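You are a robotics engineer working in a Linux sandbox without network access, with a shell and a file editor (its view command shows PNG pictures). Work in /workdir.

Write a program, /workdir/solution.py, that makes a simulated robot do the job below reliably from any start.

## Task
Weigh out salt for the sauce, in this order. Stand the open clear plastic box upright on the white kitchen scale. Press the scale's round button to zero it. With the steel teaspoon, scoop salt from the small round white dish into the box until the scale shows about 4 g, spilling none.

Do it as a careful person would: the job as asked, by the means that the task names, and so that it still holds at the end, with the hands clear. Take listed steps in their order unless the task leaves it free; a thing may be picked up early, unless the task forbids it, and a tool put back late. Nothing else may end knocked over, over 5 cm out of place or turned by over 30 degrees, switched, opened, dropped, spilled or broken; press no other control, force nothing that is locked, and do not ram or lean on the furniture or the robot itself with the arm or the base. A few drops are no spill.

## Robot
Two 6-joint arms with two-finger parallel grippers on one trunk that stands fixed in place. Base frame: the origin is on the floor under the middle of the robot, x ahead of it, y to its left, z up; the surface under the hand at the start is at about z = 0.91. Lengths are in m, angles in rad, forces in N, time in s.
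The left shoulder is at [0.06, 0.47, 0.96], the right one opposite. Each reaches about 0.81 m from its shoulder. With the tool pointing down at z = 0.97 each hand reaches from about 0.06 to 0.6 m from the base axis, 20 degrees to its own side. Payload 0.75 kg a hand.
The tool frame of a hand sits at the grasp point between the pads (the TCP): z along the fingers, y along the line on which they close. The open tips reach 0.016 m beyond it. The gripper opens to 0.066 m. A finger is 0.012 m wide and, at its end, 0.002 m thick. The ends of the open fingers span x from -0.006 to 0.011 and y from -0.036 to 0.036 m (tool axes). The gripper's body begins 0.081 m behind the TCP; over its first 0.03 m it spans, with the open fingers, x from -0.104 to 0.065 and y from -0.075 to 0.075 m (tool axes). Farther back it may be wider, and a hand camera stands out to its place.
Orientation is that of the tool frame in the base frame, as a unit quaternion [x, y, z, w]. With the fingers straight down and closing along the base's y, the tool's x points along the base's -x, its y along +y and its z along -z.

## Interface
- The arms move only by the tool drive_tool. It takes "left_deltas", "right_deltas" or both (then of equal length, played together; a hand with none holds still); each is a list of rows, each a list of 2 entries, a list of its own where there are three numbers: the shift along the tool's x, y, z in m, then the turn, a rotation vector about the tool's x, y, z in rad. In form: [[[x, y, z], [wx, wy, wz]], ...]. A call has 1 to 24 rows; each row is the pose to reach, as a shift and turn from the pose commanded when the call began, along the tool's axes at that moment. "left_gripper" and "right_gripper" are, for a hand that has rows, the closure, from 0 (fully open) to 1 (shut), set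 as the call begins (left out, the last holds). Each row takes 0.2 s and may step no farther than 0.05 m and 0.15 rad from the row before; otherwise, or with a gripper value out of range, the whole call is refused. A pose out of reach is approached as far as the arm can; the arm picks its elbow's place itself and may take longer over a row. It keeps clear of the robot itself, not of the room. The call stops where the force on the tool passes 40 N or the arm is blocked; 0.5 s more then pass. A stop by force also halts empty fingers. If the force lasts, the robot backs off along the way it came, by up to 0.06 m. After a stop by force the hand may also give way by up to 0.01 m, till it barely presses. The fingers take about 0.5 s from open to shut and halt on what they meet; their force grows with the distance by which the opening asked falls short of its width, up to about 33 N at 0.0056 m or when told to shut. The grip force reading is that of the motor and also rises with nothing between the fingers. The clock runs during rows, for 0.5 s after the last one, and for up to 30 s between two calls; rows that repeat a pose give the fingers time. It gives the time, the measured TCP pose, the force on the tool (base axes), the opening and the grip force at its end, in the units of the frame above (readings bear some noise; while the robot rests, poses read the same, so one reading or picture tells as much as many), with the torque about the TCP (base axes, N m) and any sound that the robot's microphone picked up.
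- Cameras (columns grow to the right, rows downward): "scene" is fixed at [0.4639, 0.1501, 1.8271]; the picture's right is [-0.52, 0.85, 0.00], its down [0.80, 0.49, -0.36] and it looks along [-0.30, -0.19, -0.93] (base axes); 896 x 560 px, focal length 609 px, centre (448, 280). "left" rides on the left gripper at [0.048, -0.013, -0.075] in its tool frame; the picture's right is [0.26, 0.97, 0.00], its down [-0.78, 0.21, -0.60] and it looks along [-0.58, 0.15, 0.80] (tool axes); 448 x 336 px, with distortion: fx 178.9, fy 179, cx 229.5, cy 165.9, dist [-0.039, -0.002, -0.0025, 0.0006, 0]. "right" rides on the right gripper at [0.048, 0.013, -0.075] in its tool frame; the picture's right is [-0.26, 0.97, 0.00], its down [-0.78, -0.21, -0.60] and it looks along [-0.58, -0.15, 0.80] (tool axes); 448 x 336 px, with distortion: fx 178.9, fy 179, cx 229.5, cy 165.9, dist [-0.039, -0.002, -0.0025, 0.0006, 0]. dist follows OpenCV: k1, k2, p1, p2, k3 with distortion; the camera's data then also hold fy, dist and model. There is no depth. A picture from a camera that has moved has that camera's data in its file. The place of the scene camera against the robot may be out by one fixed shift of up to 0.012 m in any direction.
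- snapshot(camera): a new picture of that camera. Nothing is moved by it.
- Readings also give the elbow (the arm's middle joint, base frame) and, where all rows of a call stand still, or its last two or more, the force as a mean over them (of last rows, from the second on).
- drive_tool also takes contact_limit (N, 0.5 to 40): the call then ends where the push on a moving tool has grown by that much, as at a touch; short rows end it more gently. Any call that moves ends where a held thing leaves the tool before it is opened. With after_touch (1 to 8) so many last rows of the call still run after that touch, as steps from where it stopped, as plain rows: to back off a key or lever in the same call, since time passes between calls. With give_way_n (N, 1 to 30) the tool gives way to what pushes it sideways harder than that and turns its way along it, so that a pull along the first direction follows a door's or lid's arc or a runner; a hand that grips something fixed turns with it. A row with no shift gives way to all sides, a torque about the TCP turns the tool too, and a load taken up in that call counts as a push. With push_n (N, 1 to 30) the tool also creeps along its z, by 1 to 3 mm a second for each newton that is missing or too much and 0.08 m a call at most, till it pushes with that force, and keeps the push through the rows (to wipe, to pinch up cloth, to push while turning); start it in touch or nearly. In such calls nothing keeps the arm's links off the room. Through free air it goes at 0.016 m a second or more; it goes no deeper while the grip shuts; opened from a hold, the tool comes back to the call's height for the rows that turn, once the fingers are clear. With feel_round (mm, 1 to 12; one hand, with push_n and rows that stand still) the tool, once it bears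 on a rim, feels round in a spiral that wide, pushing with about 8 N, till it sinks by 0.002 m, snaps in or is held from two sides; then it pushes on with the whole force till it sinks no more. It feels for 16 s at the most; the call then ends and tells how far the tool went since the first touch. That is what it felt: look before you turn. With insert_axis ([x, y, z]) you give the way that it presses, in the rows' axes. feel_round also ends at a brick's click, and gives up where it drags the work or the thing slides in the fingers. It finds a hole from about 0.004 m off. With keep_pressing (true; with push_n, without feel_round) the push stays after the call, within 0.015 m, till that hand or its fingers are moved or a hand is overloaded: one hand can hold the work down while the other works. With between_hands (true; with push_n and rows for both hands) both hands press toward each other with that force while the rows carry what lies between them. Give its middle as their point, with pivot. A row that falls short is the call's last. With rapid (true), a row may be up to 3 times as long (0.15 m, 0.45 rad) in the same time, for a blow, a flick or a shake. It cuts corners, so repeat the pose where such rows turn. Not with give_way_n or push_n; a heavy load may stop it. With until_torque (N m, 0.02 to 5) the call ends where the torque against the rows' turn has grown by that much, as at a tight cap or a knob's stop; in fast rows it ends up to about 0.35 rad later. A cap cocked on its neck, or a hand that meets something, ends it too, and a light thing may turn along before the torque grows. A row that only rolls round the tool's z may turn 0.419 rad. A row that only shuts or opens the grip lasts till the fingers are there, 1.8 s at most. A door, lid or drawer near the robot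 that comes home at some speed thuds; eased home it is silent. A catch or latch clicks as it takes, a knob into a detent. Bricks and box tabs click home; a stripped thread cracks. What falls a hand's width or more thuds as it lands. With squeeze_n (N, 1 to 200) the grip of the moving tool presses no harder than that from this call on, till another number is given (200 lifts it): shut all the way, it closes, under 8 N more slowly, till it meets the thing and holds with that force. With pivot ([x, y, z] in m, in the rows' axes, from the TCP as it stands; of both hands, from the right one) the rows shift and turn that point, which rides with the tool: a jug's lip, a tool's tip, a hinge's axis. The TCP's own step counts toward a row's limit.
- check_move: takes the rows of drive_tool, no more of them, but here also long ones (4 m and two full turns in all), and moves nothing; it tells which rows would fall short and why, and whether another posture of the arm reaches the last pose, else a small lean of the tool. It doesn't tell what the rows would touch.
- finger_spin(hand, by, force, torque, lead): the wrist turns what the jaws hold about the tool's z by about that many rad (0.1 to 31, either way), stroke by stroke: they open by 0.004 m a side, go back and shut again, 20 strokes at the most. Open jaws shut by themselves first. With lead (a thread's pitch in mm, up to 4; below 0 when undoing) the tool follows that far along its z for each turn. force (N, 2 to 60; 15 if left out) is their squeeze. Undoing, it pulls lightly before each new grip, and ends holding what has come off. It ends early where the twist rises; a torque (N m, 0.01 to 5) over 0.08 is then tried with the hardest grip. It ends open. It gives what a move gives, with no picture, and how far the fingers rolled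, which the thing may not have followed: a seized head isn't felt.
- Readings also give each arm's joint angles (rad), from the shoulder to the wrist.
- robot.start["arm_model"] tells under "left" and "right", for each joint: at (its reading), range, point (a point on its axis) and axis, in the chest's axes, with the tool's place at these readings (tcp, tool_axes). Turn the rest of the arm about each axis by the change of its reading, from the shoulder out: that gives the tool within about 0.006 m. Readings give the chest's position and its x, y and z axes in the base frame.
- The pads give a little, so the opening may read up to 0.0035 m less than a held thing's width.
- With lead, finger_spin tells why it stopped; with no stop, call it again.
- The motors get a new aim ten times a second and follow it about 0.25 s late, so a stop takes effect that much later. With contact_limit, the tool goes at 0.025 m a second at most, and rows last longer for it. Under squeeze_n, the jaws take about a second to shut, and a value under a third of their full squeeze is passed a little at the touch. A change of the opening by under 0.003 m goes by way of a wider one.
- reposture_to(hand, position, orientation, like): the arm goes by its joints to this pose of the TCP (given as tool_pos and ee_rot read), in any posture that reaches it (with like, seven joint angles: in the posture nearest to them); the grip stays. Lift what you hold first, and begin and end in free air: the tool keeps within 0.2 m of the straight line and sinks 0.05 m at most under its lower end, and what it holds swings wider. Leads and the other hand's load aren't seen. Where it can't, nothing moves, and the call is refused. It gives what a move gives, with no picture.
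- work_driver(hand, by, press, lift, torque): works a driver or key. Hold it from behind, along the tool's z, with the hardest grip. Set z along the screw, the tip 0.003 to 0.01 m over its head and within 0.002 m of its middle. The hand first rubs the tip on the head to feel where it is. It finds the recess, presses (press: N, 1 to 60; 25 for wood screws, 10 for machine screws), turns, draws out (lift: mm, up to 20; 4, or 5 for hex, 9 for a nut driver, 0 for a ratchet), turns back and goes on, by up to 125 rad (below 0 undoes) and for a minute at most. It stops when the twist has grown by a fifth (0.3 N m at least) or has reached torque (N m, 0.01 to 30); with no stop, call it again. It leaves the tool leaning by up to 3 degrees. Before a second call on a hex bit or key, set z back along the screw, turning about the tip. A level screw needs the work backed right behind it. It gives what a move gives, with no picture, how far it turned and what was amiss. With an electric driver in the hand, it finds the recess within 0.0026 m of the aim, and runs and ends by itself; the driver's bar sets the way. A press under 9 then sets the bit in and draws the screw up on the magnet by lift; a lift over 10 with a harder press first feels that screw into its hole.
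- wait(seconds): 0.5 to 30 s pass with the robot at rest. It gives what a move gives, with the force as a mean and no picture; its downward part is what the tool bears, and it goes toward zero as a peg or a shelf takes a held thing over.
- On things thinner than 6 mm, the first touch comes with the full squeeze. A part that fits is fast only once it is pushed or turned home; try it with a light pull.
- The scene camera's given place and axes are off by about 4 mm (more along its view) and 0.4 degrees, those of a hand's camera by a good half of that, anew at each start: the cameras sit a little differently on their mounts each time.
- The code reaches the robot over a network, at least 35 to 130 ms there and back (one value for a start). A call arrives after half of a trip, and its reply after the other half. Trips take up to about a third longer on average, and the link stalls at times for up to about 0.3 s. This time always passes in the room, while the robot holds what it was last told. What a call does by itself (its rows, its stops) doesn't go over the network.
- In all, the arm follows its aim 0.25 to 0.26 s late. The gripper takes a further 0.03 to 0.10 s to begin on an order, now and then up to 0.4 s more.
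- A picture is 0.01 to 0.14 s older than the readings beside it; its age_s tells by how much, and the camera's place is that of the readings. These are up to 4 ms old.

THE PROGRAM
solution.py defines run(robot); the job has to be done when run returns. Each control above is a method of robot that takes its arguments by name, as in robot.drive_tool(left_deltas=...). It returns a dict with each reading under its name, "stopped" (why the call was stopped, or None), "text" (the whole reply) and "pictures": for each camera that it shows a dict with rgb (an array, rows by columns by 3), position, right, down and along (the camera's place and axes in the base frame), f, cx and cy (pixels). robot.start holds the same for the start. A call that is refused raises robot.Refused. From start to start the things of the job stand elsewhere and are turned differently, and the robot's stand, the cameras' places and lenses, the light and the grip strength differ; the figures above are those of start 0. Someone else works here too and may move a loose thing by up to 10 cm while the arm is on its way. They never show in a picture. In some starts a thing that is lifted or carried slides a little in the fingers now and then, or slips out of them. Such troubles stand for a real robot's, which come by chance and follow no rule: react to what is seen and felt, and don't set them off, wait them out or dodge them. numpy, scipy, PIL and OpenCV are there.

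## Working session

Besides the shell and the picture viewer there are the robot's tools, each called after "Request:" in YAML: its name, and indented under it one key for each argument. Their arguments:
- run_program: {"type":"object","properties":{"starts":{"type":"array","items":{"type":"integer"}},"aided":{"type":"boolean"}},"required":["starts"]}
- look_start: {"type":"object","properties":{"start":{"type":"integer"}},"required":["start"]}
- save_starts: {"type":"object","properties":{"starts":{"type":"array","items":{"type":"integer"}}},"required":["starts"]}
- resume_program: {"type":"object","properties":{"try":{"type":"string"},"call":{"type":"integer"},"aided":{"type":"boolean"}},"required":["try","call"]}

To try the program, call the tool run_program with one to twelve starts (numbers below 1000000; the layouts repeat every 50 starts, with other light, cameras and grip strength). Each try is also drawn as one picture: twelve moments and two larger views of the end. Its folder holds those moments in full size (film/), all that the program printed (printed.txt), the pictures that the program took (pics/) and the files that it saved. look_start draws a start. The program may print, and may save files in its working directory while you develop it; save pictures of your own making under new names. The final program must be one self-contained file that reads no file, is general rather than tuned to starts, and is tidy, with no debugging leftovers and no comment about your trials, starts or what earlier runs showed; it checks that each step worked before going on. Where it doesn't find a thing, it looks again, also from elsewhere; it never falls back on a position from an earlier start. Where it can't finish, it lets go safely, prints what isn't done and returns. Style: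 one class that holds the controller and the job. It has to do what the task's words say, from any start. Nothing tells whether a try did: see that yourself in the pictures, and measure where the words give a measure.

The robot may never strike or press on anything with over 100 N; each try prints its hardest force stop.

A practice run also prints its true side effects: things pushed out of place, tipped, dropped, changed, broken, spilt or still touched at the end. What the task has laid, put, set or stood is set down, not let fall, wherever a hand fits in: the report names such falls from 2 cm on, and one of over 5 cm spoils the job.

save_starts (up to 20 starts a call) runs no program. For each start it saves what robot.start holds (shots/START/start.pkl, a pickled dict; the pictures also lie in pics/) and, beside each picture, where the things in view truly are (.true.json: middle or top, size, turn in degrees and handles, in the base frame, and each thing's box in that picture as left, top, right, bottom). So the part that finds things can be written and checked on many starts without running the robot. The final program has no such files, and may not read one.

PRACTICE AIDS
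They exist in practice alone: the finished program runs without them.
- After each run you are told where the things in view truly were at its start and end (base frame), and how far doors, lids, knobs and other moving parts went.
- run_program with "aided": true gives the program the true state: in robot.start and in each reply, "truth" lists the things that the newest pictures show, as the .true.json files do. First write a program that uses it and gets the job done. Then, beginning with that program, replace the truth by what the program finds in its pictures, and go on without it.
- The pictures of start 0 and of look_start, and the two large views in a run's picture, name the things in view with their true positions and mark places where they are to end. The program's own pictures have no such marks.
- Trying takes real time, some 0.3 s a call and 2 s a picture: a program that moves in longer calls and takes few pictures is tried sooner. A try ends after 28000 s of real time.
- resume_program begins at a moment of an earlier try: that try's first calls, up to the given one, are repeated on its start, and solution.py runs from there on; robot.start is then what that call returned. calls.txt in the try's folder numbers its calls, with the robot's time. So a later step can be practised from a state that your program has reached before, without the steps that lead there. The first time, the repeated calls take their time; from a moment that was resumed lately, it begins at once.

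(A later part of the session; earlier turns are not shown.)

```bash
cd /workdir && cat src/p5_ctl.py src/p6_plan.py
```

```text
class SaltWeigher:
    """The controller of both arms and the job."""

    def __init__(self, robot):
        self.robot = robot
        self.reply = robot.start
        self.scene = None
        self.scene_errors = np.zeros(6)
        self.calibrated = False
        self.models = make_models()
        self.places = {}
        self.misses = {}
        self.bare = None
        self.spoon_home = None
        self.spoon_grip = None         # the left tool's pose in the held spoon's frame
        self.spoon_ready = False
        self.spoon_loaded = False
        self.zeroed = False
        self.shortfalls = []           # the grams that were missing before each spoonful
        self.arms = {hand: self.make_arm(hand) for hand in HANDS}

    # ---------------------------------------------------------------- arms

    def make_arm(self, hand):
        model = self.reply["arm_model"][hand]
        chest = np.array(self.reply["chest position"])
        read = self.read_pose(hand)
        return Record(
            at=np.array(model["at"])[JOINTS], range=np.array(model["range"])[JOINTS],
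            point=np.array(model["point"])[JOINTS] + chest, axis=unit(np.array(model["axis"])[JOINTS]),
            home=pose(nearest_rotation(np.transpose(model["tool_axes"])), model["tcp"] + chest),
            mount=inv(read) @ make_view(self.reply["pictures"][hand]).given,
            command=read, lag=FRICTION_LAG.copy(), errors=np.zeros(len(ARM_SPREAD)), matches=[], held=None)

    def read_pose(self, hand):
        turn = Rotation.from_quat(self.reply[hand + "_ee_rot"]).as_matrix()
        return pose(turn, self.reply[hand + "_tool_pos"])

    def joints(self, hand):
        joints = inverse(self.arms[hand], self.read_pose(hand))
        return np.array(self.reply[hand + "_joint angles"])[JOINTS] if joints is None else joints

    def tool(self, hand):
        return true_tool(self.arms[hand], self.joints(hand))

    def opening(self, hand):
        return self.reply[hand + "_finger_gap"]

    def send(self, hand, commands, opening=None, **options):
        """Play commanded poses, filling in rows where a step would be too long."""
        arm, rows, last = self.arms[hand], [], self.arms[hand].command
        for command in commands:
            distance, angle = gap_between(last, command)
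            parts = int(max(distance / 0.048, angle / 0.145)) + 1
            rows += [blend(last, command, (k + 1) / parts) for k in range(parts)]
            last = command
        if opening is not None:
            options[hand + "_gripper"] = float(np.clip(1 - opening / FULL_OPENING, 0, 1))
        for first in range(0, len(rows), 24):
            part = rows[first:first + 24]
            steps = [inv(arm.command) @ row for row in part]
            options[hand + "_deltas"] = [[s[:3, 3].tolist(), rotvec(s[:3, :3]).tolist()] for s in steps]
            self.reply = self.robot.drive_tool(**options)
            if self.reply["stopped"]:
                arm.command = self.read_pose(hand)
                raise RuntimeError(f"the {hand} arm was stopped: {self.reply['stopped']}")
            arm.command = part[-1]

    def follow_joints(self, hand, path, free=True, **options):
        """Go through joint readings, leading each joint by the lag that friction gives it."""
        arm = self.arms[hand]
        reached, way, commands = self.joints(hand), np.zeros(6), []
        for joints in path:
            moving = np.abs(joints - reached) > 0.002
            way = np.where(moving, np.sign(joints - reached), way)
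            reached = np.where(moving, joints, reached)
            lag = np.where(way > 0, arm.lag[0], np.where(way < 0, arm.lag[1], arm.lag.mean(0)))
            commands.append(forward(arm, joints - lag))
        self.send(hand, commands + [commands[-1], forward(arm, path[-1] - arm.lag.mean(0))], **options)
        if free:
            miss = np.clip(self.joints(hand) - path[-1], -0.01, 0.01)
            arm.lag += 0.5 * miss * [way > 0, way < 0]
            arm.lag[1] = np.maximum(arm.lag[1], arm.lag[0])

    def follow(self, hand, frames, **options):
        path = [joints_for(self.arms[hand], frame, margin=-0.05) for frame in frames]
        if any(joints is None for joints in path):
            raise RuntimeError(f"a pose is out of the {hand} arm's reach")
        self.follow_joints(hand, path, **options)

    def glide(self, hand, *goals, speed=0.1, spin=0.4, **options):
        """Move the tool along straight lines, easing in and out of each."""
        frames, start = [], self.tool(hand)
        for goal in goals:
            frames += [blend(start, goal, share) for share in eased(*gap_between(start, goal), speed, spin)]
            start = goal
        self.follow(hand, frames, **options)

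    def settle(self, hand, goal, tolerance=0.0012, tries=3):
        for _ in range(tries):
            distance, angle = gap_between(self.tool(hand), goal)
            if distance < tolerance and angle < 0.012:
                return
            self.follow(hand, [goal])

    def travel(self, hand, goal, height=SAFE_HEIGHT, **options):
        """Go up, across in joint space so that the wrist unwinds, and down to the goal."""
        arm, start = self.arms[hand], self.tool(hand)
        for extra in (0.0, 0.025, 0.05, 0.08):
            stops = [self.raised(hand, frame, height + extra) for frame in (start, goal)]
            stops = [joints_for(arm, frame, margin=-0.05) for frame in stops + [goal]]
            if any(joints is None for joints in stops):
                raise RuntimeError(f"a pose is out of the {hand} arm's reach")
            way = np.vstack([apply(true_tool(arm, joints), self.carried(hand))
                             for joints in np.linspace(*stops[:2], 12)])
            if way[:, 2].min() > height - 0.015 and self.clearance(way) > 0.012:
                break
        path = [self.joints(hand)]
        for joints in stops:
            count = int(np.abs((joints - path[-1]) * [1.5, 1.5, 1.5, 1, 1, 1]).max() / 0.1) + 1
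            path += list(np.linspace(path[-1], joints, count + 1)[1:])
        self.follow_joints(hand, path[1:], **options)

    def carried(self, hand):
        """Points of the hand and of what it holds, in the tool's frame."""
        held = self.arms[hand].held
        load = [apply(inv(held.frame), held.points)] if held else []
        return np.vstack([HAND_BODY, finger_points(self.opening(hand))] + load)

    def raised(self, hand, frame, height):
        """The pose with all of the hand above the height, drawn in as far as reach demands."""
        arm = self.arms[hand]
        rise = max(0.0, height - apply(frame, self.carried(hand))[:, 2].min())
        inward = unit((arm.point[1] - frame[:3, 3]) * [1, 1, 0])
        for back in np.arange(0, 0.16, 0.01):
            lifted = moved(frame, EZ * rise + inward * back)
            if joints_for(arm, lifted, margin=0.0) is not None:
                return lifted
        return frame

    def rise(self, hand, by, **options):
        """Lift the tool straight up, as far toward that height as it reaches."""
        for share in (1.0, 0.7, 0.4):
            goal = moved(self.tool(hand), EZ * by * share)
            if joints_for(self.arms[hand], goal, margin=-0.04) is not None:
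                return self.glide(hand, goal, speed=0.06, **options)

    def grip(self, hand, opening, rows=4, **options):
        self.send(hand, [self.arms[hand].command] * rows, opening=opening, **options)

    # ------------------------------------------------------------- looking

    def look(self, camera):
        """A new picture with the camera's true pose."""
        view = make_view(self.robot.snapshot(camera=camera)["pictures"][camera])
        view.camera = camera
        if camera == "scene":
            view.frame = view.given @ small_pose(self.scene_errors)
        else:
            arm = self.arms[camera]
            view.joints = inverse(arm, view.given @ inv(arm.mount))
            view.frame = true_camera(arm, view.joints)
            hide_own_fingers(view, true_tool(arm, view.joints), self.opening(camera))
        for hand in HANDS:
            if hand != camera:
                hide_spheres(view, arm_spheres(self.arms[hand], self.joints(hand), self.opening(hand)))
        if camera != "scene":
            self.locate(view)
        return view

    def viewpoints(self, hand, target, distance):
        """Tool poses from which the hand's camera has the target in free sight, best first."""
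        arm, found = self.arms[hand], []
        outward = np.arctan2(*(target - arm.point[1])[[1, 0]])
        sight = unit([-0.3, -5 * arm.mount[1, 3], 1.0])
        for turn in np.arange(-2.5, 2.6, 0.5):
            for lean in (-0.2, 0.0, 0.2, 0.4, 0.6):
                axes = tool_down(outward + turn, lean)
                frame = pose(axes, target - axes @ (sight * distance + arm.mount[:3, 3]))
                if (apply(frame, self.carried(hand))[:, 2].min() > SAFE_HEIGHT - 0.01
                        and joints_for(arm, frame, margin=0.15) is not None):
                    found.append((abs(lean - 0.12) + 0.1 * abs(turn), frame))
        return [frame for _, frame in sorted(found, key=lambda pair: pair[0])]

    def locate(self, view):
        """Refine a hand picture's pose on the counter's texture and keep the matches."""
        arm = self.arms[view.camera]
        if self.calibrated:
            stages = [(4, np.repeat([0.001, 0.003], 3))]
        else:
            stages = [(search, np.repeat([0.02, 0.1], 3)) for search in (40, 8, 3)]
        for search, spread in stages:
            found = match_counter(view, self.scene, search)
            if found is None:
                view.frame = true_camera(arm, view.joints)
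                return False
            view.frame = fit_camera(view, *found, spread)
        chosen = np.linspace(0, len(found[0]) - 1, min(50, len(found[0]))).astype(int)
        rays = lens_rays(self.scene, project(self.scene, found[1][chosen]))
        lens = Record(lens=view.lens, dist=view.dist)
        arm.matches.append(Record(lens=lens, joints=view.joints, pixels=found[0][chosen], rays=rays))
        if self.calibrated:
            del arm.matches[KEPT_FIRST:-KEPT_LAST]
            self.calibrate([view.camera])
        return True

    def calibrate(self, hands):
        """Fit the arms' errors to the kept matches, and at first the scene camera's too."""
        arms = [self.arms[hand] for hand in hands]
        spread = np.concatenate([ARM_SPREAD] * len(arms) + [SCENE_SPREAD] * (not self.calibrated))
        guess = np.concatenate([arm.errors for arm in arms] + [self.scene_errors] * (not self.calibrated))

        def unpack(scaled):
            *errors, rest = np.split(scaled * spread, len(ARM_SPREAD) * np.arange(1, len(arms) + 1))
            return errors, rest if len(rest) else self.scene_errors

        def misfit(scaled):
            errors, scene_errors = unpack(scaled)
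            scene = self.scene.given @ small_pose(scene_errors)
            parts = [scaled]
            for arm, error in zip(arms, errors):
                for match in arm.matches:
                    pixels = project(match.lens, on_plane(scene, match.rays, COUNTER),
                                     true_camera(arm, match.joints, error))
                    parts.append((pixels - match.pixels).ravel() / 1.2)
            return np.concatenate(parts)

        fitted = least_squares(misfit, guess / spread, loss="soft_l1", f_scale=1.5,
                               max_nfev=3 if self.calibrated else 30).x
        errors, self.scene_errors = unpack(fitted)
        for arm, error in zip(arms, errors):
            arm.errors = error
        self.scene.frame = self.scene.given @ small_pose(self.scene_errors)

    def park(self, hand):
        shoulder = self.arms[hand].point[1]
        goal = pose(tool_down(0.0), [shoulder[0] + 0.2, shoulder[1] * 1.08, 1.17])
        if gap_between(self.tool(hand), goal)[0] > 0.03:
            self.travel(hand, goal)

    def survey(self):
        """Look the counter over with all cameras and calibrate the arms on the way."""
        for hand in HANDS:
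            self.park(hand)
        self.scene = self.look("scene")
        views = []
        for hand in HANDS:
            arm = self.arms[hand]
            side = np.sign(arm.point[1, 1])
            for x, y, z, yaw, lean, roll in SURVEY_POSES:
                self.travel(hand, pose(tool_down(side * yaw, lean, side * roll), [x, side * y, z]))
                views.append(self.look(hand))
            self.park(hand)
        if any(len(arm.matches) < 3 for arm in self.arms.values()):
            raise RuntimeError("the hand cameras don't recognise the counter")
        self.calibrate(HANDS)
        self.calibrated = True
        for view in views:
            view.frame = true_camera(self.arms[view.camera], view.joints)
        views.append(self.scene)
        self.bare = bare_counter(views)
        for name in SHAPES:
            self.search(name, views)
        return True

    def fit(self, name, views, around, reach, swing=np.pi, count=4):
        if name != "box":
            return best_fit(self.models[name], views, around, reach, swing, count)
        model = self.models["seated box" if around[2, 3] > COUNTER + 0.01 else "box"]
        return best_fit(model, views, around, reach, swing, count, self.places.get("scale"))

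    def search(self, name, views):
        """Note where in the work area a thing seems to be; the box may also stand on the pan."""
        areas = [(WORK_MIDDLE, WORK_REACH)]
        if name == "box" and "scale" in self.places:
            areas.append((self.places["scale"] @ pose(position=PAN), 0.07))
        fit = max((self.fit(name, views, *area) for area in areas), key=lambda fit: fit.lead)
        if fit.lead > -0.08:
            self.places[name] = fit.frame

    def look_at(self, hand, target):
        """Two near pictures of a point, from different sides."""
        frames = self.viewpoints(hand, target, 0.21) or self.viewpoints(hand, target, 0.28)
        views = []
        if frames:
            for frame in (frames[0], max(frames[:10], key=lambda other: gap_between(other, frames[0])[1])):
                self.travel(hand, frame, **({} if self.arms[hand].held else {"opening": FULL_OPENING}))
                views.append(self.look(hand))
        return views

    def look_round(self):
        """Pictures of the whole work area from all cameras."""
        views = []
        for hand in HANDS:
            self.park(OTHER[hand])
            side = np.sign(self.arms[hand].point[1, 1])
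            for x, y in ((0.33, 0.26), (0.36, 0.08), (0.52, 0.08), (0.52, 0.26)):
                views += self.look_at(hand, np.array([x, side * y, COUNTER + 0.03]))
            self.park(hand)
        return views + [self.look("scene")]

    def find(self, name, hand):
        """Fix a thing's place from near; where it isn't seen there, search wider and look again."""
        self.park(OTHER[hand])
        for attempt in range(4):
            views = []
            if name in self.places:
                views = self.look_at(hand, apply(self.places[name], EZ * self.models[name].height))
                fit = self.fit(name, views + [self.look("scene")], self.places[name], 0.016, 0.2)
                if views and fit.lead > 0:
                    self.places[name] = fit.frame
                    return
            if attempt < 3:
                self.park(hand)
                views += self.look_round() if attempt else [self.look("scene")]
                self.search(name, views)
        raise LookupError(f"the {name} isn't to be seen")

    def unmoved(self, name, *cameras):
        """False if new pictures miss the thing at its place or show it elsewhere.

        A miss doesn't count if, after the last one, a near look found the thing just there.
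        """
        views, place = [self.look(camera) for camera in cameras], self.places[name]
        here, best = self.fit(name, views, place, 0.008, 0.07, 1), self.fit(name, views, place, 0.1)
        elsewhere = gap_between(best.frame, place)[0] > 0.006 and best.lead > max(0.0, here.lead - 0.02)
        if not elsewhere and (here.seen < 0.25 or here.score > 0.4):
            return True
        missed, self.misses[name] = self.misses.get(name, place), place
        return missed is not place and gap_between(missed, place)[0] < 0.004

    def display_poses(self):
        """Poses of the right hand that show the display and leave the box to the left hand."""
        frames = [self.places["scale"] @ pose(tool_down(yaw, lean), place) for yaw, lean, *place in DISPLAY_POSES]
        return [frame for frame in frames if joints_for(self.arms["right"], frame, margin=0.0) is not None]

    def read_display(self):
        """The grams on the display, read by the right hand's camera, or None if they can't be made out."""
        def away(frame):
            return gap_between(self.tool("right"), frame)[0] > 0.015

        for frame in sorted(self.display_poses(), key=away):
            if away(frame):
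                self.travel("right", frame, opening=FULL_OPENING)
            view = self.look("right")
            grams = read_grams(view, self.fit("scale", [view], self.places["scale"], 0.012, 0.07, 1).frame)
            if grams is not None:
                return grams
        return None

    def grams(self):
        grams = self.read_display()
        if grams is None:
            self.find("scale", "right")
            raise RuntimeError("the display can't be read")
        return grams


    # ------------------------------------------------------------ planning

    def clearance(self, points, ignore=(), hollow=()):
        """The least distance from the points to the things on the counter."""
        least = 1.0
        held = [arm.held.name for arm in self.arms.values() if arm.held]
        for name, frame in self.places.items():
            if name not in ignore and name not in held:
                shape, local = SHAPES[name], apply(inv(frame), points)
                side = outline_distance(local, shape)
                if name in hollow:
                    side = np.maximum(side, -side - shape.wall)
                least = min(least, np.maximum(side, local[:, 2] - shape.height).min())
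        return least

    def room(self, hand, frames, opening, handled=()):
        """How comfortable the worst of these tool poses is: 1 at best, below 0 if it can't be taken."""
        room, fingers = 1.0, finger_points(opening)
        for frame in frames:
            joints = joints_for(self.arms[hand], frame)
            if joints is None:
                return -1.0
            body = apply(frame, HAND_BODY)
            clear = min(self.clearance(body), body[:, 2].min() - COUNTER,
                        self.clearance(apply(frame, fingers), ignore=handled))
            room = min(room, (joint_room(self.arms[hand], joints) - 0.05) / 0.3, (clear - 0.003) / 0.012)
            if room < 0:
                break
        return room

    def grasp_room(self, hand, place, grasp):
        frame = place @ grasp.frame
        return self.room(hand, [frame, moved(frame, EZ * 0.05)], grasp.opening, [grasp.name])

    def outward(self, place):
        """The heading from the left shoulder to a place."""
        return np.arctan2(*(place[:3, 3] - self.arms["left"].point[1])[[1, 0]])

    @staticmethod
    def box_grasps():
        """Pinches on the box's walls, each with its cost."""
        shape, points = SHAPES["box"], box_points()
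        spots = [([along, shape.half_y - 0.007], 0.0, abs(along) * 8) for along in (0, -0.03, 0.03)]
        spots.append(([shape.half_x - 0.007, 0.0], -np.pi / 2, 0.6))
        for half_turn, (spot, wall, cost), facing, lean in product(
                (0.0, np.pi), spots, (0.0, np.pi), (0.0, 0.25, 0.5, -0.25)):
            axes = rot(EZ * wall) @ rot(-EX * 0.11) @ tool_down(facing, lean)
            frame = pose(rot(EZ * half_turn)) @ pose(axes, [*spot, shape.height - 0.034] - axes @ FINGER_END)
            yield Record(name="box", frame=frame, opening=BOX_OPENING, points=points), cost + 0.3 * abs(lean)

    def plan_seat(self, grasp, start):
        """The box's best pose on the pan for this grasp, coming from the start, and its worth."""
        plans, arm = [], self.arms["right"]
        for turn in (np.pi / 2, -np.pi / 2):
            seat = self.places["scale"] @ pose(rot(EZ * turn), PAN)
            first, last = (joints_for(arm, moved(place @ grasp.frame, EZ * 0.04)) for place in (start, seat))
            swing = abs(wrap(heading(seat) - heading(start)))
            if last is not None:
                unwinds = first is None or abs(last[5] - first[5]) > swing + 1.6
                plans.append((min(1.0, (joint_room(arm, last) - 0.05) / 0.3) - 0.15 * swing - 2 * unwinds, seat))
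        return max(plans, key=lambda plan: plan[0], default=(None, None))

    def plan_box(self):
        """The best grasp on the box that also sets it on the pan."""
        plans = []
        for grasp, cost in self.box_grasps():
            room = self.grasp_room("right", self.places["box"], grasp)
            worth = self.plan_seat(grasp, self.places["box"])[0] if room > 0 else None
            if worth is not None:
                plans.append((worth + room - cost, grasp))
        return best_of(plans, "no grasp on the box reaches the scale")[0]

    def spoon_room(self, poses, grip):
        return self.room("left", [spoon @ grip for spoon in poses], 0.007, ["spoon"])

    def plan_scoop(self, grip):
        """The dish's frame turned along the best stroke, and the steepest pitch that the arm reaches."""
        plans, dish = [], self.places["dish"]
        for aside, steepest in product((0.45, 0.3, 0.65, 0.9), (40, 36, 32, 29)):
            frame = pose(rot(EZ * (self.outward(dish) - aside)), dish[:3, 3])
            poses = stroke_poses(frame, 0.015, steepest)[::3] + [tipped(frame, 0.015, CARRY_HEIGHT, 0)]
            room = self.spoon_room(poses, grip)
            if room > 0:
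                plans.append((min(room, 0.6) + 0.03 * steepest - 0.1 * aside, frame, steepest))
        return best_of(plans, "the spoon doesn't reach into the dish")

    def plan_tipping(self, name, grip):
        """The spoon's poses for emptying it into the dish, or into the box away from the display."""
        plans, vessel, points = [], self.places[name], spoon_points()
        if name == "box":
            spots = list(product((0.0, -0.02), (0.038, 0.05), (-1,)))
        else:
            spots = list(product((0.012,), (0.044, 0.05), (-1, 1)))
        for aside, pitch, (x, low, side) in product((0.45, 0.3, 0.15, 0.65), (32, 25, 18), spots):
            frame = pose(rot(EZ * (self.outward(vessel) - aside)), vessel[:3, 3])
            poses = tipping_poses(frame, x, SHAPES[name].height + 0.024, low, pitch, side)
            room = self.spoon_room(poses[::3], grip)
            if room > 0:
                steel = np.vstack([apply(spoon, points) for spoon in poses])
                room = min(room, self.clearance(steel, ["spoon"], [name]) / 0.008 - 0.3)
            if room > 0:
                plans.append((min(room, 0.7) + 0.01 * pitch + 3 * x - 8 * low - 0.1 * abs(aside - 0.4), poses))
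        return best_of(plans, f"the spoon can't be emptied into the {name}")[0]

    def dosing_grasps(self):
        """Leaning grasps with which the spoon reaches into both the dish and the box, with their worth."""
        grasps = []
        for lean in (45, 49, 40):
            grip = spoon_grasp(np.radians(lean)).frame
            try:
                self.plan_tipping("box", grip)
                self.plan_tipping("dish", grip)
                grasps.append((0.05 * self.plan_scoop(grip)[1] - 0.02 * abs(lean - 45), lean))
            except RuntimeError:
                pass
        return [(worth - 20 * (0.03 - opening), spoon_grasp(np.radians(lean), opening=opening))
                for worth, lean in grasps for opening in (0.03, 0.02)]

    @staticmethod
    def turning_grasps():
        """Steep pinches on the spoon's neck, for laying it elsewhere, each with its cost."""
        for along, facing, lean, roll, opening in product(
                (-0.012, -0.03, 0.008), (0.0, np.pi), (0.0, 0.3, 0.6), (0.0, 0.1, -0.1, 0.2, -0.2, 0.4, -0.4), (0.03, 0.018)):
            if opening / 2 * abs(roll) + 0.003 < np.interp(along, HANDLE[:, 0], HANDLE[:, 2]):
                cost = 0.3 * lean + 5 * abs(roll) + 10 * abs(along + 0.012) + 15 * (0.03 - opening)
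                yield spoon_grasp(lean, along, facing, roll, opening), cost

    def plan_turn(self, goals):
        """Of the goals, each with its worth, the best to which the spoon can be moved, and the grasp."""
        starts = [(self.grasp_room("left", self.places["spoon"], grasp), cost, grasp)
                  for grasp, cost in self.turning_grasps()]
        starts = sorted((start for start in starts if start[0] > 0), key=lambda start: start[1] - start[0])
        plans = []
        for (worth, goal), (room, cost, grasp) in product(goals, starts[:200 // len(goals)]):
            room = min(room, self.grasp_room("left", goal, grasp))
            if room > 0:
                plans.append((worth + room - cost, goal, grasp))
        return best_of(plans, "no grasp moves the spoon to where it is needed")

    def bare_round(self, points):
        """How far the bare counter reaches round these points, at the least."""
        cells = np.round((points[:, :2] - WORK_MIDDLE[:2, 3] + WORK_REACH) / MAP_STEP).astype(int)
        return self.bare[tuple(np.clip(cells, 0, np.array(self.bare.shape) - 1).T)].min()

    def resting_places(self, grasp, near):
        """Bare places for the spoon that the grasp reaches, with their worth, best first."""
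        places = []
        for x, y, aside in product(np.arange(0.28, 0.6, 0.03), np.arange(0.08, 0.36, 0.03), (-0.6, 0.6, -1.0, 1.0)):
            place = pose(position=[x, y, COUNTER])
            place[:3, :3] = rot(EZ * (self.outward(place) + aside))
            points = apply(place, grasp.points)
            margin = min(self.bare_round(points), self.clearance(points, ["spoon"]))
            room = min(margin / 0.025, self.grasp_room("left", place, grasp)) if margin > 0.008 else -1
            if room > 0:
                distance, angle = gap_between(place, near)
                places.append((room - 2 * distance - 0.1 * angle, place))
        return sorted(places, key=lambda pair: -pair[0])[:10]

    def resting_place(self, grasp, near):
        return best_of(self.resting_places(grasp, near), "there is no place for the spoon")[0]
```

```bash
cd /workdir && cat src/p7_job.py; cat tools/dev.py; cat solution.py
```

```text
    # ------------------------------------------------------------ handling

    def take(self, hand, grasp):
        """Grasp a thing and lift it a little."""
        name, arm = grasp.name, self.arms[hand]
        frame = self.places[name] @ grasp.frame
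        over = 0.048 if name == "box" else 0.025
        self.travel(hand, self.raised(hand, frame, COUNTER + SHAPES[name].height + 0.04), opening=grasp.opening)
        self.glide(hand, moved(frame, EZ * over))
        self.settle(hand, moved(frame, EZ * over))
        if not self.unmoved(name, hand, "scene"):
            raise RuntimeError(f"the {name} was moved")
        if name == "spoon":
            self.press_flat(moved(frame, EZ * grasp.height), grasp.opening)
        self.glide(hand, moved(frame, EZ * 0.004), speed=0.04)
        self.settle(hand, moved(frame, EZ * 0.004))
        self.glide(hand, moved(frame, -EZ * 0.002), speed=0.02, free=False)
        self.grip(hand, 0.0, rows=6)
        arm.held = grasp
        self.check_hold(hand)
        if name == "spoon":
            grasp.width, grasp.end, self.spoon_grip = self.opening(hand), self.handle_end(), grasp.frame
        self.rise(hand, 0.05)
        self.check_hold(hand)

    def press_flat(self, top, opening):
        """Press on the handle with shut fingers: a spoon that lies tilted would twist in the pinch."""
        self.glide("left", moved(top, EZ * 0.005), speed=0.03, opening=0.0)
        self.settle("left", moved(top, EZ * 0.005))
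        self.glide("left", moved(top, -EZ * 0.004), speed=0.02, free=False)
        self.glide("left", moved(top, EZ * 0.007), speed=0.02)
        self.grip("left", opening)

    def check_hold(self, hand):
        arm = self.arms[hand]
        if not EMPTY_GAP < self.opening(hand) < 0.012:
            name, arm.held = arm.held.name, None
            raise RuntimeError(f"the {name} isn't between the fingers")

    def handle_end(self):
        """How far along the held spoon the hand's own dark reflection in the handle seems to end."""
        view, step = self.look("left"), 0.0003
        spoon = self.tool("left") @ inv(self.arms["left"].held.frame)
        rgb, _ = sample(view, grid(spoon @ pose(position=[-0.062, 0.0, 0.002]), 0.021, 0.007, step))
        grey = smooth(np.log(rgb.min(2) + 8), 1.5)
        darkest = (-12, 8 + grey[-12, 8:-8].argmin())
        _, patches = cv2.connectedComponents(np.uint8(grey < grey[darkest] + 0.65), connectivity=4)
        return step * np.nonzero(patches == patches[darkest])[0].min()

    def check_spoon(self):
        """Note how the spoon has dipped and slid since the fingers shut; too much calls for a new grasp."""
        self.check_hold("left")
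        grasp, gap = self.arms["left"].held, self.opening("left")
        dip = (self.handle_end() - grasp.end - 0.0008) / HANDLE_LEVER
        slide = (gap - grasp.width) / HANDLE_TAPER if abs(gap - grasp.width) > 0.00015 else 0.0
        if gap < EDGEWISE_GAP or abs(dip) > 0.22 or abs(slide) > 0.009:
            raise RuntimeError("the spoon has shifted in the fingers")
        pinch = apply(grasp.frame, FINGER_END)
        self.spoon_grip = pose(position=pinch - EX * slide) @ pose(rot(-EY * dip)) @ moved(grasp.frame, -pinch)

    def set_down(self, hand, place):
        """Lower the held thing onto a place, let go and draw back."""
        arm = self.arms[hand]
        grasp, frame = arm.held, place @ arm.held.frame
        self.glide(hand, moved(frame, EZ * 0.015), speed=0.06)
        self.settle(hand, moved(frame, EZ * 0.015), tolerance=0.002)
        self.glide(hand, frame, speed=0.02, free=False)
        if self.tool(hand)[2, 3] > frame[2, 3] + 0.002:
            self.follow(hand, [moved(frame, -EZ * 0.002)], free=False)
        self.grip(hand, grasp.opening)
        arm.held, self.places[grasp.name] = None, place
        self.rise(hand, 0.06)

    def lay_spoon(self, place):
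        frame = place @ self.arms["left"].held.frame
        self.travel("left", moved(frame, EZ * 0.04), height=COUNTER + 0.045)
        self.check_hold("left")
        self.set_down("left", place)

    def keep_trying(self, step, rounds=6):
        """Run a step until it reports success; after a setback, get clear and begin it anew."""
        trouble = "it didn't work"
        for _ in range(rounds):
            try:
                if step():
                    return
            except (RuntimeError, self.robot.Refused) as setback:
                trouble = str(setback)
                print("Trying again:", trouble)
                self.get_clear()
        raise LookupError(trouble)

    def get_clear(self):
        """Note what the hands have lost, and lift them off whatever they are close to."""
        for hand, arm in self.arms.items():
            if self.opening(hand) < EMPTY_GAP:
                arm.held = None
            if not arm.held and self.opening(hand) < 0.015:
                self.grip(hand, 0.02)
            lowest = apply(self.tool(hand), self.carried(hand))[:, 2].min()
            if lowest < COUNTER + (0.03 if arm.held and arm.held.name == "box" else 0.07):
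                self.rise(hand, 0.03 if arm.held else 0.06)

    # ------------------------------------------------------------- the job

    def box_on_pan(self):
        offset = apply(inv(self.places["scale"]), self.places["box"][:3, 3]) - PAN
        turn = heading(self.places["box"]) - heading(self.places["scale"])
        return abs(offset[2]) < 0.005 and norm(offset) < 0.016 and abs(np.cos(turn)) < 0.25

    def move_box(self):
        """Stand the box on the pan; True once it is seen and weighed there."""
        arm, least = self.arms["right"], -1 if self.zeroed else 20
        self.find("scale", "left" if arm.held else "right")
        if not arm.held:
            self.find("box", "right")
            if self.box_on_pan():
                return self.grams() >= least
            self.take("right", self.plan_box())
        worth, seat = self.plan_seat(arm.held, self.tool("right") @ inv(arm.held.frame))
        if seat is None:
            raise LookupError("the scale is out of reach")
        above = moved(seat @ arm.held.frame, EZ * 0.032)
        if worth > -1:
            self.glide("right", above, speed=0.08, spin=0.5)
        else:
            self.travel("right", above, height=COUNTER + 0.05)
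        self.check_hold("right")
        if not self.unmoved("scale", "right", "scene"):
            raise RuntimeError("the scale was moved")
        self.set_down("right", seat)
        self.find("box", "right")
        return self.box_on_pan() and self.grams() >= least

    def keep_box_seated(self):
        if not self.unmoved("box", "scene"):
            self.keep_trying(self.move_box)
        return True

    def press_button(self):
        """Press the round button; True once the display shows zero."""
        self.keep_box_seated()
        axes = self.places["scale"][:3, :3] @ tool_down(0.5, 0.1)
        frame = pose(axes, apply(self.places["scale"], BUTTON) - axes @ FINGER_END)
        self.travel("right", moved(frame, EZ * 0.03), height=COUNTER + 0.05, opening=0.0)
        self.settle("right", moved(frame, EZ * 0.03))
        if not self.unmoved("scale", "right", "scene"):
            self.find("scale", "right")
            raise RuntimeError("the scale was moved")
        self.glide("right", moved(frame, EZ * 0.005), speed=0.04)
        self.settle("right", moved(frame, EZ * 0.005))
        for depth in (0.002, 0.004, 0.006, 0.008):
            self.glide("right", moved(frame, -EZ * depth), speed=0.02, free=False)
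            if "click" in self.reply["text"]:
                break
        self.rise("right", 0.04)
        self.robot.wait(seconds=1.0)
        self.zeroed = self.grams() == 0
        return self.zeroed

    def fetch_spoon(self):
        """Take the spoon with a leaning grasp; where it lies badly for that, lay it elsewhere first."""
        held = self.arms["left"].held
        if held:
            self.lay_spoon(self.resting_place(held, self.places["spoon"]))
        self.find("spoon", "left")
        grasps = self.dosing_grasps()
        if not grasps:
            raise LookupError("no grasp lets the spoon reach both the dish and the box")
        rooms = [(self.grasp_room("left", self.places["spoon"], grasp), worth, grasp) for worth, grasp in grasps]
        direct = [(min(room, 0.5) + worth, grasp) for room, worth, grasp in rooms if room > 0.1]
        place = self.places["spoon"]
        if direct:
            grasp, = best_of(direct, "")
            goal = None if self.bare_round(apply(place, HANDLE[:3])) > 0.004 else self.resting_place(grasp, place)
        else:
            goal, grasp = self.plan_turn(self.resting_places(best_of(grasps, "")[0], place))
        self.take("left", grasp)
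        if self.spoon_home is None:
            self.spoon_home = place
        if goal is not None:
            self.lay_spoon(goal)
        return goal is None

    def wield(self, *spoons, **options):
        """Glide so that the held spoon passes through these poses."""
        self.glide("left", *(spoon @ self.spoon_grip for spoon in spoons), **options)

    def hover(self, spoon):
        """Carry the spoon level and gently to a pose above the rims."""
        start, goal = (moved(place, EZ * max(0.0, COUNTER + CARRY_HEIGHT - apply(place, SPOON_TIP)[2]))
                       for place in (self.tool("left") @ inv(self.spoon_grip), spoon))
        self.wield(start, goal, spoon, speed=0.06, spin=0.3)

    def scoop(self, depth):
        """Fill the spoon and shake off, over the dish, what might fall on the way."""
        dish, _ = self.plan_scoop(self.spoon_grip)
        self.travel("left", tipped(dish, 0.005, CARRY_HEIGHT, 15) @ self.spoon_grip, height=SAFE_HEIGHT - 0.01)
        self.check_spoon()
        self.wield(tipped(dish, 0.003, 0.062, 28), speed=0.06)
        if not self.unmoved("dish", "left", "right", "scene"):
            self.find("dish", "left")
            raise RuntimeError("the dish was moved")
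        self.check_spoon()
        dish, steepest = self.plan_scoop(self.spoon_grip)
        path = [spoon @ self.spoon_grip for spoon in stroke_poses(dish, depth, steepest)]
        self.glide("left", path[0], speed=0.04)
        self.settle("left", path[0])
        self.spoon_loaded = True
        self.follow("left", path[1:], free=False)
        self.check_spoon()
        self.wield(*(tipped(dish, 0.016, 0.058, pitch, roll)
                     for pitch, roll in ((-3, 0), (0, 12), (0, -12), (8, 0), (0, 0))), speed=0.03, spin=0.5)
        self.check_spoon()

    def pour(self):
        """Tip the spoon into the box bit by bit, till it is empty or the display shows enough."""
        self.hover(self.plan_tipping("box", self.spoon_grip)[0])
        if not self.unmoved("box", "scene"):
            self.put_salt_back()
            self.keep_trying(self.move_box)
            raise RuntimeError("the box was moved")
        self.check_spoon()
        poses = self.plan_tipping("box", self.spoon_grip)
        for count, spoon in enumerate(poses):
            self.wield(spoon, speed=0.03, spin=0.25)
            if count >= 3 and self.read_display() not in range(-1, TARGET_GRAMS):
                break
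        self.spoon_loaded = count < len(poses) - 1
        self.follow("left", [spoon @ self.spoon_grip for spoon in np.repeat(poses[count::-1], 2, 0)])

    def put_salt_back(self):
        """Empty into the dish what is left on the spoon."""
        if self.arms["left"].held and self.spoon_loaded:
            poses = self.plan_tipping("dish", self.spoon_grip)
            self.hover(poses[0])
            if not self.unmoved("dish", "left", "scene"):
                self.search("dish", [self.look("scene")])
                raise RuntimeError("the dish was moved")
            self.follow("left", [spoon @ self.spoon_grip for spoon in np.repeat(poses + poses[::-1], 2, 0)])
        self.spoon_loaded = False

    def add_salt(self):
        """Bring one spoonful, the smaller the less is missing; True once the display shows enough."""
        self.put_salt_back()
        self.keep_box_seated()
        missing = TARGET_GRAMS - self.grams()
        if missing <= 0:
            return True
        if self.spoon_ready:
            self.spoon_ready = False       # after any setback on the way, it is grasped anew
            depth = SCOOP_DEPTHS[min(missing, len(SCOOP_DEPTHS)) - 1] + 0.001 * self.shortfalls.count(missing)
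            self.scoop(min(depth, 0.018))
            self.pour()
            self.shortfalls.append(missing)
        else:
            self.find("dish", "left")
            self.keep_trying(self.fetch_spoon, 8)
        self.spoon_ready = True
        return False

    def return_spoon(self):
        """Lay the spoon where it was taken from; True once it is seen there."""
        home, held = self.spoon_home, self.arms["left"].held
        self.put_salt_back()
        self.park("right")
        if held:
            direct = self.grasp_room("left", home, held) > 0
            self.lay_spoon(home if direct else self.resting_place(held, home))
        self.find("spoon", "left")
        distance, angle = gap_between(self.places["spoon"], home)
        if distance < 0.025 and angle < 0.26:
            return True
        goal, grasp = self.plan_turn([(0.0, home)])
        self.take("left", grasp)
        self.lay_spoon(goal)
        return False

    def clear_hands(self):
        """Set down whatever is still held, where it was taken from, and draw both hands back."""
        for hand, arm in self.arms.items():
            if arm.held:
                place = self.places[arm.held.name]
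                self.travel(hand, moved(place @ arm.held.frame, EZ * 0.04), height=COUNTER + 0.05)
                self.set_down(hand, place)
            self.park(hand)
        return True

    def confirm(self):
        """True once the display shows the weight asked for and the hands have left the box on the pan."""
        self.keep_box_seated()
        grams = self.grams()
        self.clear_hands()
        if abs(grams - TARGET_GRAMS) > 1:
            raise LookupError(f"it shows {grams} g")
        print(f"The scale shows {grams} g.")
        return self.unmoved("box", "scene")

    def attempt(self, steps):
        """Do the steps in their order, and say which are left undone."""
        for number, (_, step, rounds) in enumerate(steps):
            try:
                self.keep_trying(step, rounds)
            except (LookupError, RuntimeError, self.robot.Refused) as trouble:
                print(f"Not done ({trouble}):", ", ".join(name for name, _, _ in steps[number:]))
                return

    def run(self):
        self.attempt([("finding the things", self.survey, 2),
                      ("standing the box on the scale", self.move_box, 6),
                      ("zeroing the scale", self.press_button, 5),
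                      ("weighing out the salt", self.add_salt, 24)])
        if self.spoon_home is not None:
            self.attempt([("laying the spoon back", self.return_spoon, 8)])
        self.attempt([("clearing the hands", self.clear_hands, 3)])
        if self.shortfalls:
            self.attempt([("leaving the right weight on the scale", self.confirm, 3)])


def run(robot):
    SaltWeigher(robot).run()
"""development helpers: logging proxy, checkpoints"""
import pickle, numpy as np, copy, os
import job as J
from job import *
class Proxy:
    def __init__(s,robot,n0=0):
        s._r=robot; s.start=robot.start; s.Refused=robot.Refused; s.n=n0; s.log=[]; s.truth={}; s._t(robot.start)
    def _t(s,r):
        for t in r.get('truth') or []: s.truth[t['name']]=t
    def __getattr__(s,name):
        f=getattr(s._r,name)
        def g(**k):
            s.n+=1; r=f(**k); s._t(r)
            s.log.append((s.n,name,{a:b for a,b in k.items() if 'deltas' not in a},{a:b for a,b in r.items() if a not in('pictures','text')}))
            return r
        return g
def pack(v):
    v=copy.copy(v); v.rgb=v.rgb.astype(np.uint8); v.free=(v.free>0.5)
    for k in list(vars(v)):
        if k not in('rgb','free') and isinstance(getattr(v,k),np.ndarray) and getattr(v,k).size>5000: delattr(v,k)
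    return v
def unpack(v):
    v=copy.copy(v); v.rgb=v.rgb.astype(np.float32); v.free=v.free.astype(np.float32); return v
class Dev(J.SaltWeigher):
    def __init__(s,robot,ck=None):
        if ck is None:
            super().__init__(Proxy(robot))
        else:
            n,truth,d=pickle.load(open(ck,'rb')); s.__dict__.update(d); s.robot=Proxy(robot,n); s.robot.truth={**truth,**s.robot.truth}
        s.views=[]; s.tag=''
    def look(s,camera):
        v=super().look(camera); p=pack(v); p.tag=s.tag; p.n=s.robot.n; p.truth=copy.deepcopy(s.robot.truth)
        p.tools={h:s.tool(h) for h in HANDS}; p.gaps={h:s.opening(h) for h in HANDS}; p.live=v; s.views.append(p); return v
    def ck(s,name):
        pickle.dump((s.robot.n,s.robot.truth,{k:v for k,v in s.__dict__.items() if k not in('robot','views')}),open(f'ck_{name}.pkl','wb')); print('ck',name,s.robot.n)
    def save(s):
        for p in s.views:
            if hasattr(p,'live'): p.frame=p.live.frame; del p.live
        pickle.dump(dict(views=s.views,log=s.robot.log,arms=s.arms,scene_errors=s.scene_errors),open('log.pkl','wb'))
    def T(s,name):
        t=s.robot.truth[name]; return pose(attitude(np.radians(t.get('yaw',0))),[*t['centre'][:2],COUNTER])
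def note(*a):
    with open('notes.txt','a') as f: print(*a,file=f)
TRUE={'box':'food box','scale':'kitchen scale','dish':'salt dish','spoon':'teaspoon'}
class Job(Dev):
    "the real job, with tags, notes and checkpoints"
    count=0
    def say(s,*a): note('%4d %5.0fs'%(s.robot.n,s.reply['t']),*a)
    def fit(s,name,views,around,reach,*a):
        fit=super().fit(name,views,around,reach,*a); t=s.robot.truth.get(TRUE[name])
        s.say('    fit',name,np.max(reach),'score %.2f seen %.2f'%(fit.score,fit.seen),np.round(fit.frame[:3,3],4),'%.0f'%np.degrees(heading(fit.frame)),t and (t['centre'],t.get('yaw'),t.get('tilt'))); return fit
    def unmoved(s,name,*cams):
        ok=super().unmoved(name,*cams); s.say('  unmoved',name,ok,'view',len(s.views)); return ok
    def read_display(s):
        g=super().read_display(); s.say('  grams',g); return g
    def check_hold(s,h):
        a=s.arms[h]; t=s.robot.truth.get(TRUE[a.held.name]); (h=='right' or s.tag.startswith(('take','lay'))) and s.say('  hold',st(s,h)); super().check_hold(h)
    def check_spoon(s):
        try: super().check_spoon()
        finally:
            g=s.arms['left'].held
            if g: s.say('  spoon end %.1f gap %.1f/%.1f'%((s.end-g.end)*1000,s.opening('left')*1000,g.width*1000),inhand(s))
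    def handle_end(s):
        s.end=super().handle_end(); return s.end
    def press_flat(s,*a):
        t0=s.robot.truth.get('teaspoon'); super().press_flat(*a); t1=s.robot.truth.get('teaspoon'); s.say('  pressed',t0 and tr0(t0),t1 and tr0(t1))
    def keep_trying(s,*a):
        try: return super().keep_trying(*a)
        except Exception:
            import traceback; s.say('GAVE UP',traceback.format_exc(limit=-3).strip().replace('\n',' | ')[-400:]); raise
    def get_clear(s):
        import traceback; s.say('SETBACK',traceback.format_exc(limit=-3).strip().replace('\n',' | ')[-330:]); super().get_clear()
def _wrap(name,ck):
    f=getattr(J.SaltWeigher,name)
    def g(s,*a,**k):
        old=s.tag; s.tag=name+(' '+a[0] if a and isinstance(a[0],str) else '')
        if ck:
            s.count+=1; pickle.dump((s.robot.n,s.robot.truth,{k:v for k,v in s.__dict__.items() if k not in('robot','views')}),open(f'ck_{s.robot.n}_{name}.pkl','wb'))
        s.say(s.tag,*[x for x in a if isinstance(x,float)],'view',len(s.views))
        try: return f(s,*a,**k)
        finally: s.tag=old
    setattr(Job,name,g)
for _n in ('move_box','press_button','fetch_spoon','add_salt','return_spoon'): _wrap(_n,True)
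for _n in ('survey','find','take','set_down','scoop','pour','put_salt_back','look_round','lay_spoon','clear_hands'): _wrap(_n,False)
def load(run):
    d=pickle.load(open(f'/workdir/runs/{run}/log.pkl','rb')); d['views']=[unpack(v) for v in d['views']]; return d
def section(v,origin,ex,ey,xr,yr,step=0.00025,tick=0.01,gamma=0.7):
    "metric picture of a plane; ex to the right, ey up"
    x=np.arange(xr[0],xr[1],step); y=np.arange(yr[1],yr[0],-step)
    P=np.asarray(origin)+x[None,:,None]*np.asarray(ex)+y[:,None,None]*np.asarray(ey)
    im=cv2.remap(v.rgb,project(v,P).astype(np.float32),None,cv2.INTER_CUBIC)
    im=(255*(im.clip(0,255)/255)**gamma).astype(np.uint8)
    if tick:
        for a in np.arange(np.ceil(xr[0]/tick),xr[1]/tick):
            for b in np.arange(np.ceil(yr[0]/tick),yr[1]/tick):
                cv2.circle(im,(int(round((a*tick-xr[0])/step)),int(round((yr[1]-b*tick)/step))),2 if a==0 or b==0 else 1,(255,0,0) if a==0 or b==0 else (0,255,0),-1)
    return im
def tp(v,name):
    t=v.truth[name]; return pose(attitude(np.radians(t.get('yaw',0))),[*t['centre'][:2],COUNTER])
def truth_places(j):
    return dict(box=j.T('food box'),scale=j.T('kitchen scale')@pose(rot(EZ*np.pi/2)),dish=j.T('salt dish'),spoon=j.T('teaspoon'))
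def tr(j,n):
    t=j.robot.truth[n]; return (t.get('centre'),t.get('yaw'),t.get('tilt'),t.get('foot_top_z'))
def st(j,h): return 'gap %.4f f %.0f F %s'%(j.opening(h),j.reply[h+'_grasp_force'],j.reply[h+'_ft_force'])

def tr0(t): return (t['centre'],t.get('yaw'),t.get('tilt'))
def inhand(j):
    t=j.robot.truth.get('teaspoon')
    if not t: return ''
    F=j.tool('left')@inv(j.spoon_grip); c=apply(inv(F),np.array(t['centre']))-[0,0,.007]
    return 'true c %s tilt %d/%.0f'%(np.round(c*1000),t['tilt'],np.degrees(np.arccos(min(1,F[2,2]))))
import sys; sys.path.insert(0,'/workdir/tools')
from dev import *
def run(robot):
    j=Job(robot)
    try: j.run()
    finally: j.save()
```

```bash
cd /workdir && cat tools/slides.py; cat tools/t15.py; cat tools/brief.py; ls runs tools; cat tools/plans.py; cat tools/build.sh
```

```text
"in-hand pose of the spoon by the truth, call by call; prints the changes"
import sys; sys.path.insert(0,'/workdir/tools')
from dev import *
def series(run):
    d=pickle.load(open(f'/workdir/runs/{run}/log.pkl','rb')); arm=d['arms']['left']; out=[]; ref=None
    for n,name,k,r in d['log']:
        if 't' not in r: continue
        t=[x for x in r.get('truth') or [] if x['name']=='teaspoon']; gap=r['left_finger_gap']
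        if not .0008<gap<.0085 or r['left_grasp_force']<10:
            if ref is not None: out.append((n,r['t']-t0,None,gap,t and t[0]['centre'][2])); ref=None
            continue
        if not t: continue
        T=true_tool(arm,inverse(arm,pose(Rotation.from_quat(r['left_ee_rot']).as_matrix(),r['left_tool_pos'])))
        c=np.array(t[0]['centre'])
        if ref is None:
            S=pose(attitude(np.radians(t[0]['yaw'])),c); ref=inv(T)@S; t0=r['t']; off=np.zeros(3)
        F=T@ref; out.append((n,r['t']-t0,apply(inv(F),c)*1000,gap,(t[0]['tilt'],np.degrees(np.arccos(min(1,F[2,2]))),c[2]-.917)))
    return out
if __name__=='__main__':
  for run in sys.argv[1:]:
    print('==',run); last=None
    for n,t,c,gap,x in series(run):
        if c is None: print('   %d end after %.0fs gap %.1f'%(n,t,gap*1000)); last=None; continue
        if last is None: print(' %d pinch gap %.1f tilt %d'%(n,gap*1000,x[0]))
        elif abs(gap-last[1])>.00015 or abs(c-last[0])[[0,2]].max()>2.6: print('   %d %.0f-%.0fs'%(n,last[2],t),np.round(last[0]),'->',np.round(c),'gap %.1f>%.1f'%(last[1]*1000,gap*1000),'tilt %d/%.0f > %d/%.0f'%(*last[3][:2],*x[:2]))
        last=(c,gap,t,x)
"seated box: scores at the true place and at displaced ones"
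import sys,glob; sys.path.insert(0,'/workdir/tools')
from dev import *
M=make_models()['seated box']; rng=np.random.default_rng(0)
def cue(v,scale,mode):
    c=cue_view(M,v,scale)
    if mode>=1:
        c.free=c.free*(cv2.dilate(smooth(v.rgb.max(2),1.5),np.ones((5,5)))<243)
    if mode>=2:
        rays=lens_rays(v,np.indices(c.image.shape)[::-1,::4,::4].reshape(2,-1).T+1.5)
        side=cv2.resize(outline_distance(apply(inv(scale),on_plane(v.frame,rays,COUNTER+PAN[2])),SHAPES['scale']).reshape(c.image[::4,::4].shape),c.image.shape[::-1])
        L=smooth(np.log(v.rgb.mean(2)+8),.6); c.image=np.where(side<0,{2:5*paleness(v)-1.5*L,3:-2.5*L}[mode],c.image)
    return c
def score(vs,B): return fit_edges(M,vs,rough_places(M,vs,B,.006,.0,1)[0])
for run in sys.argv[1:]:
    V=load(run)['views']; ck=sorted(glob.glob(f'/workdir/runs/{run}/ck_*press_button.pkl'))[0]; n0,_,d=pickle.load(open(ck,'rb')); P=d['places']; B=P['box']
    t0=[v for v in V if v.n<=n0][-1].truth['food box']['centre']
    ev=[i for i,v in enumerate(V) if v.camera=='scene' and v.n>n0 and v.tag in('press_button','add_salt','pour') and norm(np.subtract(v.truth['food box']['centre'],t0))<.003][:7:2]
    print(run)
    for mode in range(4):
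        out=''
        for both in (0,1):
            good=[];bad=[]
            for i in ev:
                vs=[V[i]]+[[v for v in V[:i+3] if v.camera=='right' and v.tag in('move_box','add_salt','pour')][-1]]*both
                vs=[cue(v,P['scale'],mode) for v in vs]; f=score(vs,B); good.append(f.score)
                for a in (0,np.pi/2,np.pi,-np.pi/2,.7,3.9):
                    bad.append(score(vs,B@pose(position=rot(EZ*a)@[.03,0,0])).score)
            out+='   good %.2f-%.2f bad med %.2f max %.2f'%(min(good),max(good),np.median(bad),max(bad))
        print('  ',mode,out)
"short account of a try"
import sys,re
for run in sys.argv[1:]:
    out=[]
    for l in open(f'/workdir/runs/{run}/notes.txt'):
        w=l.split(); n,rest=w[0],w[2:]
        if rest[0] in('move_box','press_button','fetch_spoon','return_spoon','look_round'): out.append(f'\n {n}:{rest[0]}')
        elif rest[0]=='scoop': out.append(f'\n {n}:scoop {float(rest[1])*1000:.0f}')
        elif rest[0]=='pour': out.append('pour')
        elif rest[0]=='grams': out.append('g'+rest[1])
        elif rest[0]=='spoon': out.append(f'e{rest[2]}'+(f'({rest[4]})' if len(set(rest[4].split('/')))>1 else '')+(f'[{rest[-1]}]' if 'tilt' in rest else ''))
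        elif rest[0]=='hold': out.append('h%.1f'%(float(rest[2])*1000))
        elif rest[0]=='pressed': out.append('pressed '+'>'.join(re.findall(r'(\d+)\)',l)))
        elif rest[0]=='unmoved' and rest[2]=='False': out.append('MOVED-'+rest[1])
        elif rest[0] in('SETBACK','GAVE'): out.append(f'!!{n} '+l.strip().split('|')[-1][-70:])
        elif rest[0]=='lay_spoon': out.append('lay')
    print('==',run,' '.join(out))
runs:
003_start0
004_start1
004_start4
004_start9
005_start9
006_start9
007_start34
008_start34
009_start34
010_start34
011_start50
011_start52
011_start53
011_start56
011_start58
011_start62
011_start66
011_start68
011_start70
011_start73
011_start76
011_start79
012_start0
012_start1
012_start3
012_start6
013_start0
013_start1
013_start3
013_start6
014_start3
015_start1
015_start17
015_start18
015_start25
015_start30
015_start8

tools:
__pycache__
brief.py
build.sh
dev.py
dry.py
gaps.py
job.py
kin.py
mont.py
plans.py
show.py
slides.py
summ.py
t1.py
t10.py
t11.py
t12.py
t13.py
t14.py
t15.py
t2.py
t3.py
t4.py
t5.py
t6.py
t7.py
t8.py
t9.py
vis.py
import sys,glob,time; sys.path.insert(0,'/workdir/tools')
from dev import *
Ls=pickle.load(open('/workdir/tmp/layouts.pkl','rb')); Ls=Ls if isinstance(Ls,dict) else dict(enumerate(Ls))
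class R: pass
def make(i,rng=None):
    r=R(); r.start=pickle.load(open(f'/workdir/shots/{i}/start.pkl','rb')); j=SaltWeigher(r); j.places={k:v.copy() for k,v in Ls[i].items()}
    if rng is not None:
        for a in j.arms.values(): a.errors[:6]=rng.normal(size=6)*[.015,.015,.015,.035,.035,.035]
    P=grid(WORK_MIDDLE,*WORK_REACH,MAP_STEP); L=P-j.places['scale'][:3,3]
    bare=(L[...,0]>-.165)&(L[...,0]<.22)&((L[...,1]<.335)|(L[...,0]<-.075))&(L[...,1]>-.31)
    for n in ('dish','spoon'): bare&=norm((P-apply(j.places[n],[.047*(n=='spoon'),0,0]))[...,:2],axis=-1)>(.05 if n=='dish' else .015)
    j.bare=cv2.distanceTransform(np.uint8(bare),cv2.DIST_L2,3)*MAP_STEP; return j
def desc(g):
    z=g.frame[:3,2]; e=apply(g.frame,FINGER_END); return 'al%.0f ln%.0f rl%.0f op%.0f'%(e[0]*1000,np.degrees(np.arcsin(z[0])),np.degrees(np.arcsin(z[1])),g.opening*1000)
if __name__=='__main__':
  rng=np.random.default_rng(int(sys.argv[1]))
  for i in Ls:
    j=make(i,rng); t=time.time(); out='%2d'%i
    try:
        g=j.plan_box(); w,seat=j.plan_seat(g,j.places['box']); out+=' w%.1f'%w; out+=' box %.1f'%j.grasp_room('right',j.places['box'],g); j.places['box']=seat
        G=j.dosing_grasps(); out+=' G%d'%(len(G)//2)
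        direct=[(min(r,.5)+w,g) for w,g in G for r in [j.grasp_room('left',j.places['spoon'],g)] if r>.1]
        g=best_of(direct or G,'no grasp')[0]; out+=' '+desc(g)
        if not direct:
            goal,t_=j.plan_turn(j.resting_places(g,j.places['spoon'])); out+=' TURN %s %.1f d%.2f a%.0f'%(desc(t_),j.grasp_room('left',j.places['spoon'],t_),*np.multiply(gap_between(goal,j.places['spoon']),[1,57]))
        F,steep=j.plan_scoop(g.frame); P=j.plan_tipping('box',g.frame); out+=' steep %d pour h%.2f p%.0f s%d room %.1f'%(steep,heading(P[0]),np.degrees(-np.arcsin(P[-1][2,0])),np.sign(P[-1][2,1]),j.spoon_room(P,g.frame))
        gaps=[]
        for W in j.display_poses():
            B=arm_spheres(j.arms['right'],joints_for(j.arms['right'],W,0),.066); m=1
            for p in P[::3]+stroke_poses(F,.015,steep)[::9]+[tipped(F,.005,CARRY_HEIGHT,15)]:
                q=joints_for(j.arms['left'],p@g.frame,-.05)
                if q is None: m=-1; continue
                A=arm_spheres(j.arms['left'],q,.007); m=min(m,(norm(A[:,None,:3]-B[None,:,:3],axis=-1)-A[:,None,3]-B[None,:,3]).min())
            gaps.append('%.0f'%(m*1000))
        out+=' arms '+' '.join(gaps)
    except RuntimeError as e: out+=' !!! '+str(e)
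    print(out,'%.0fs'%(time.time()-t))
#!/bin/bash
cd /workdir; cat src/p*.py > tools/job.py
```

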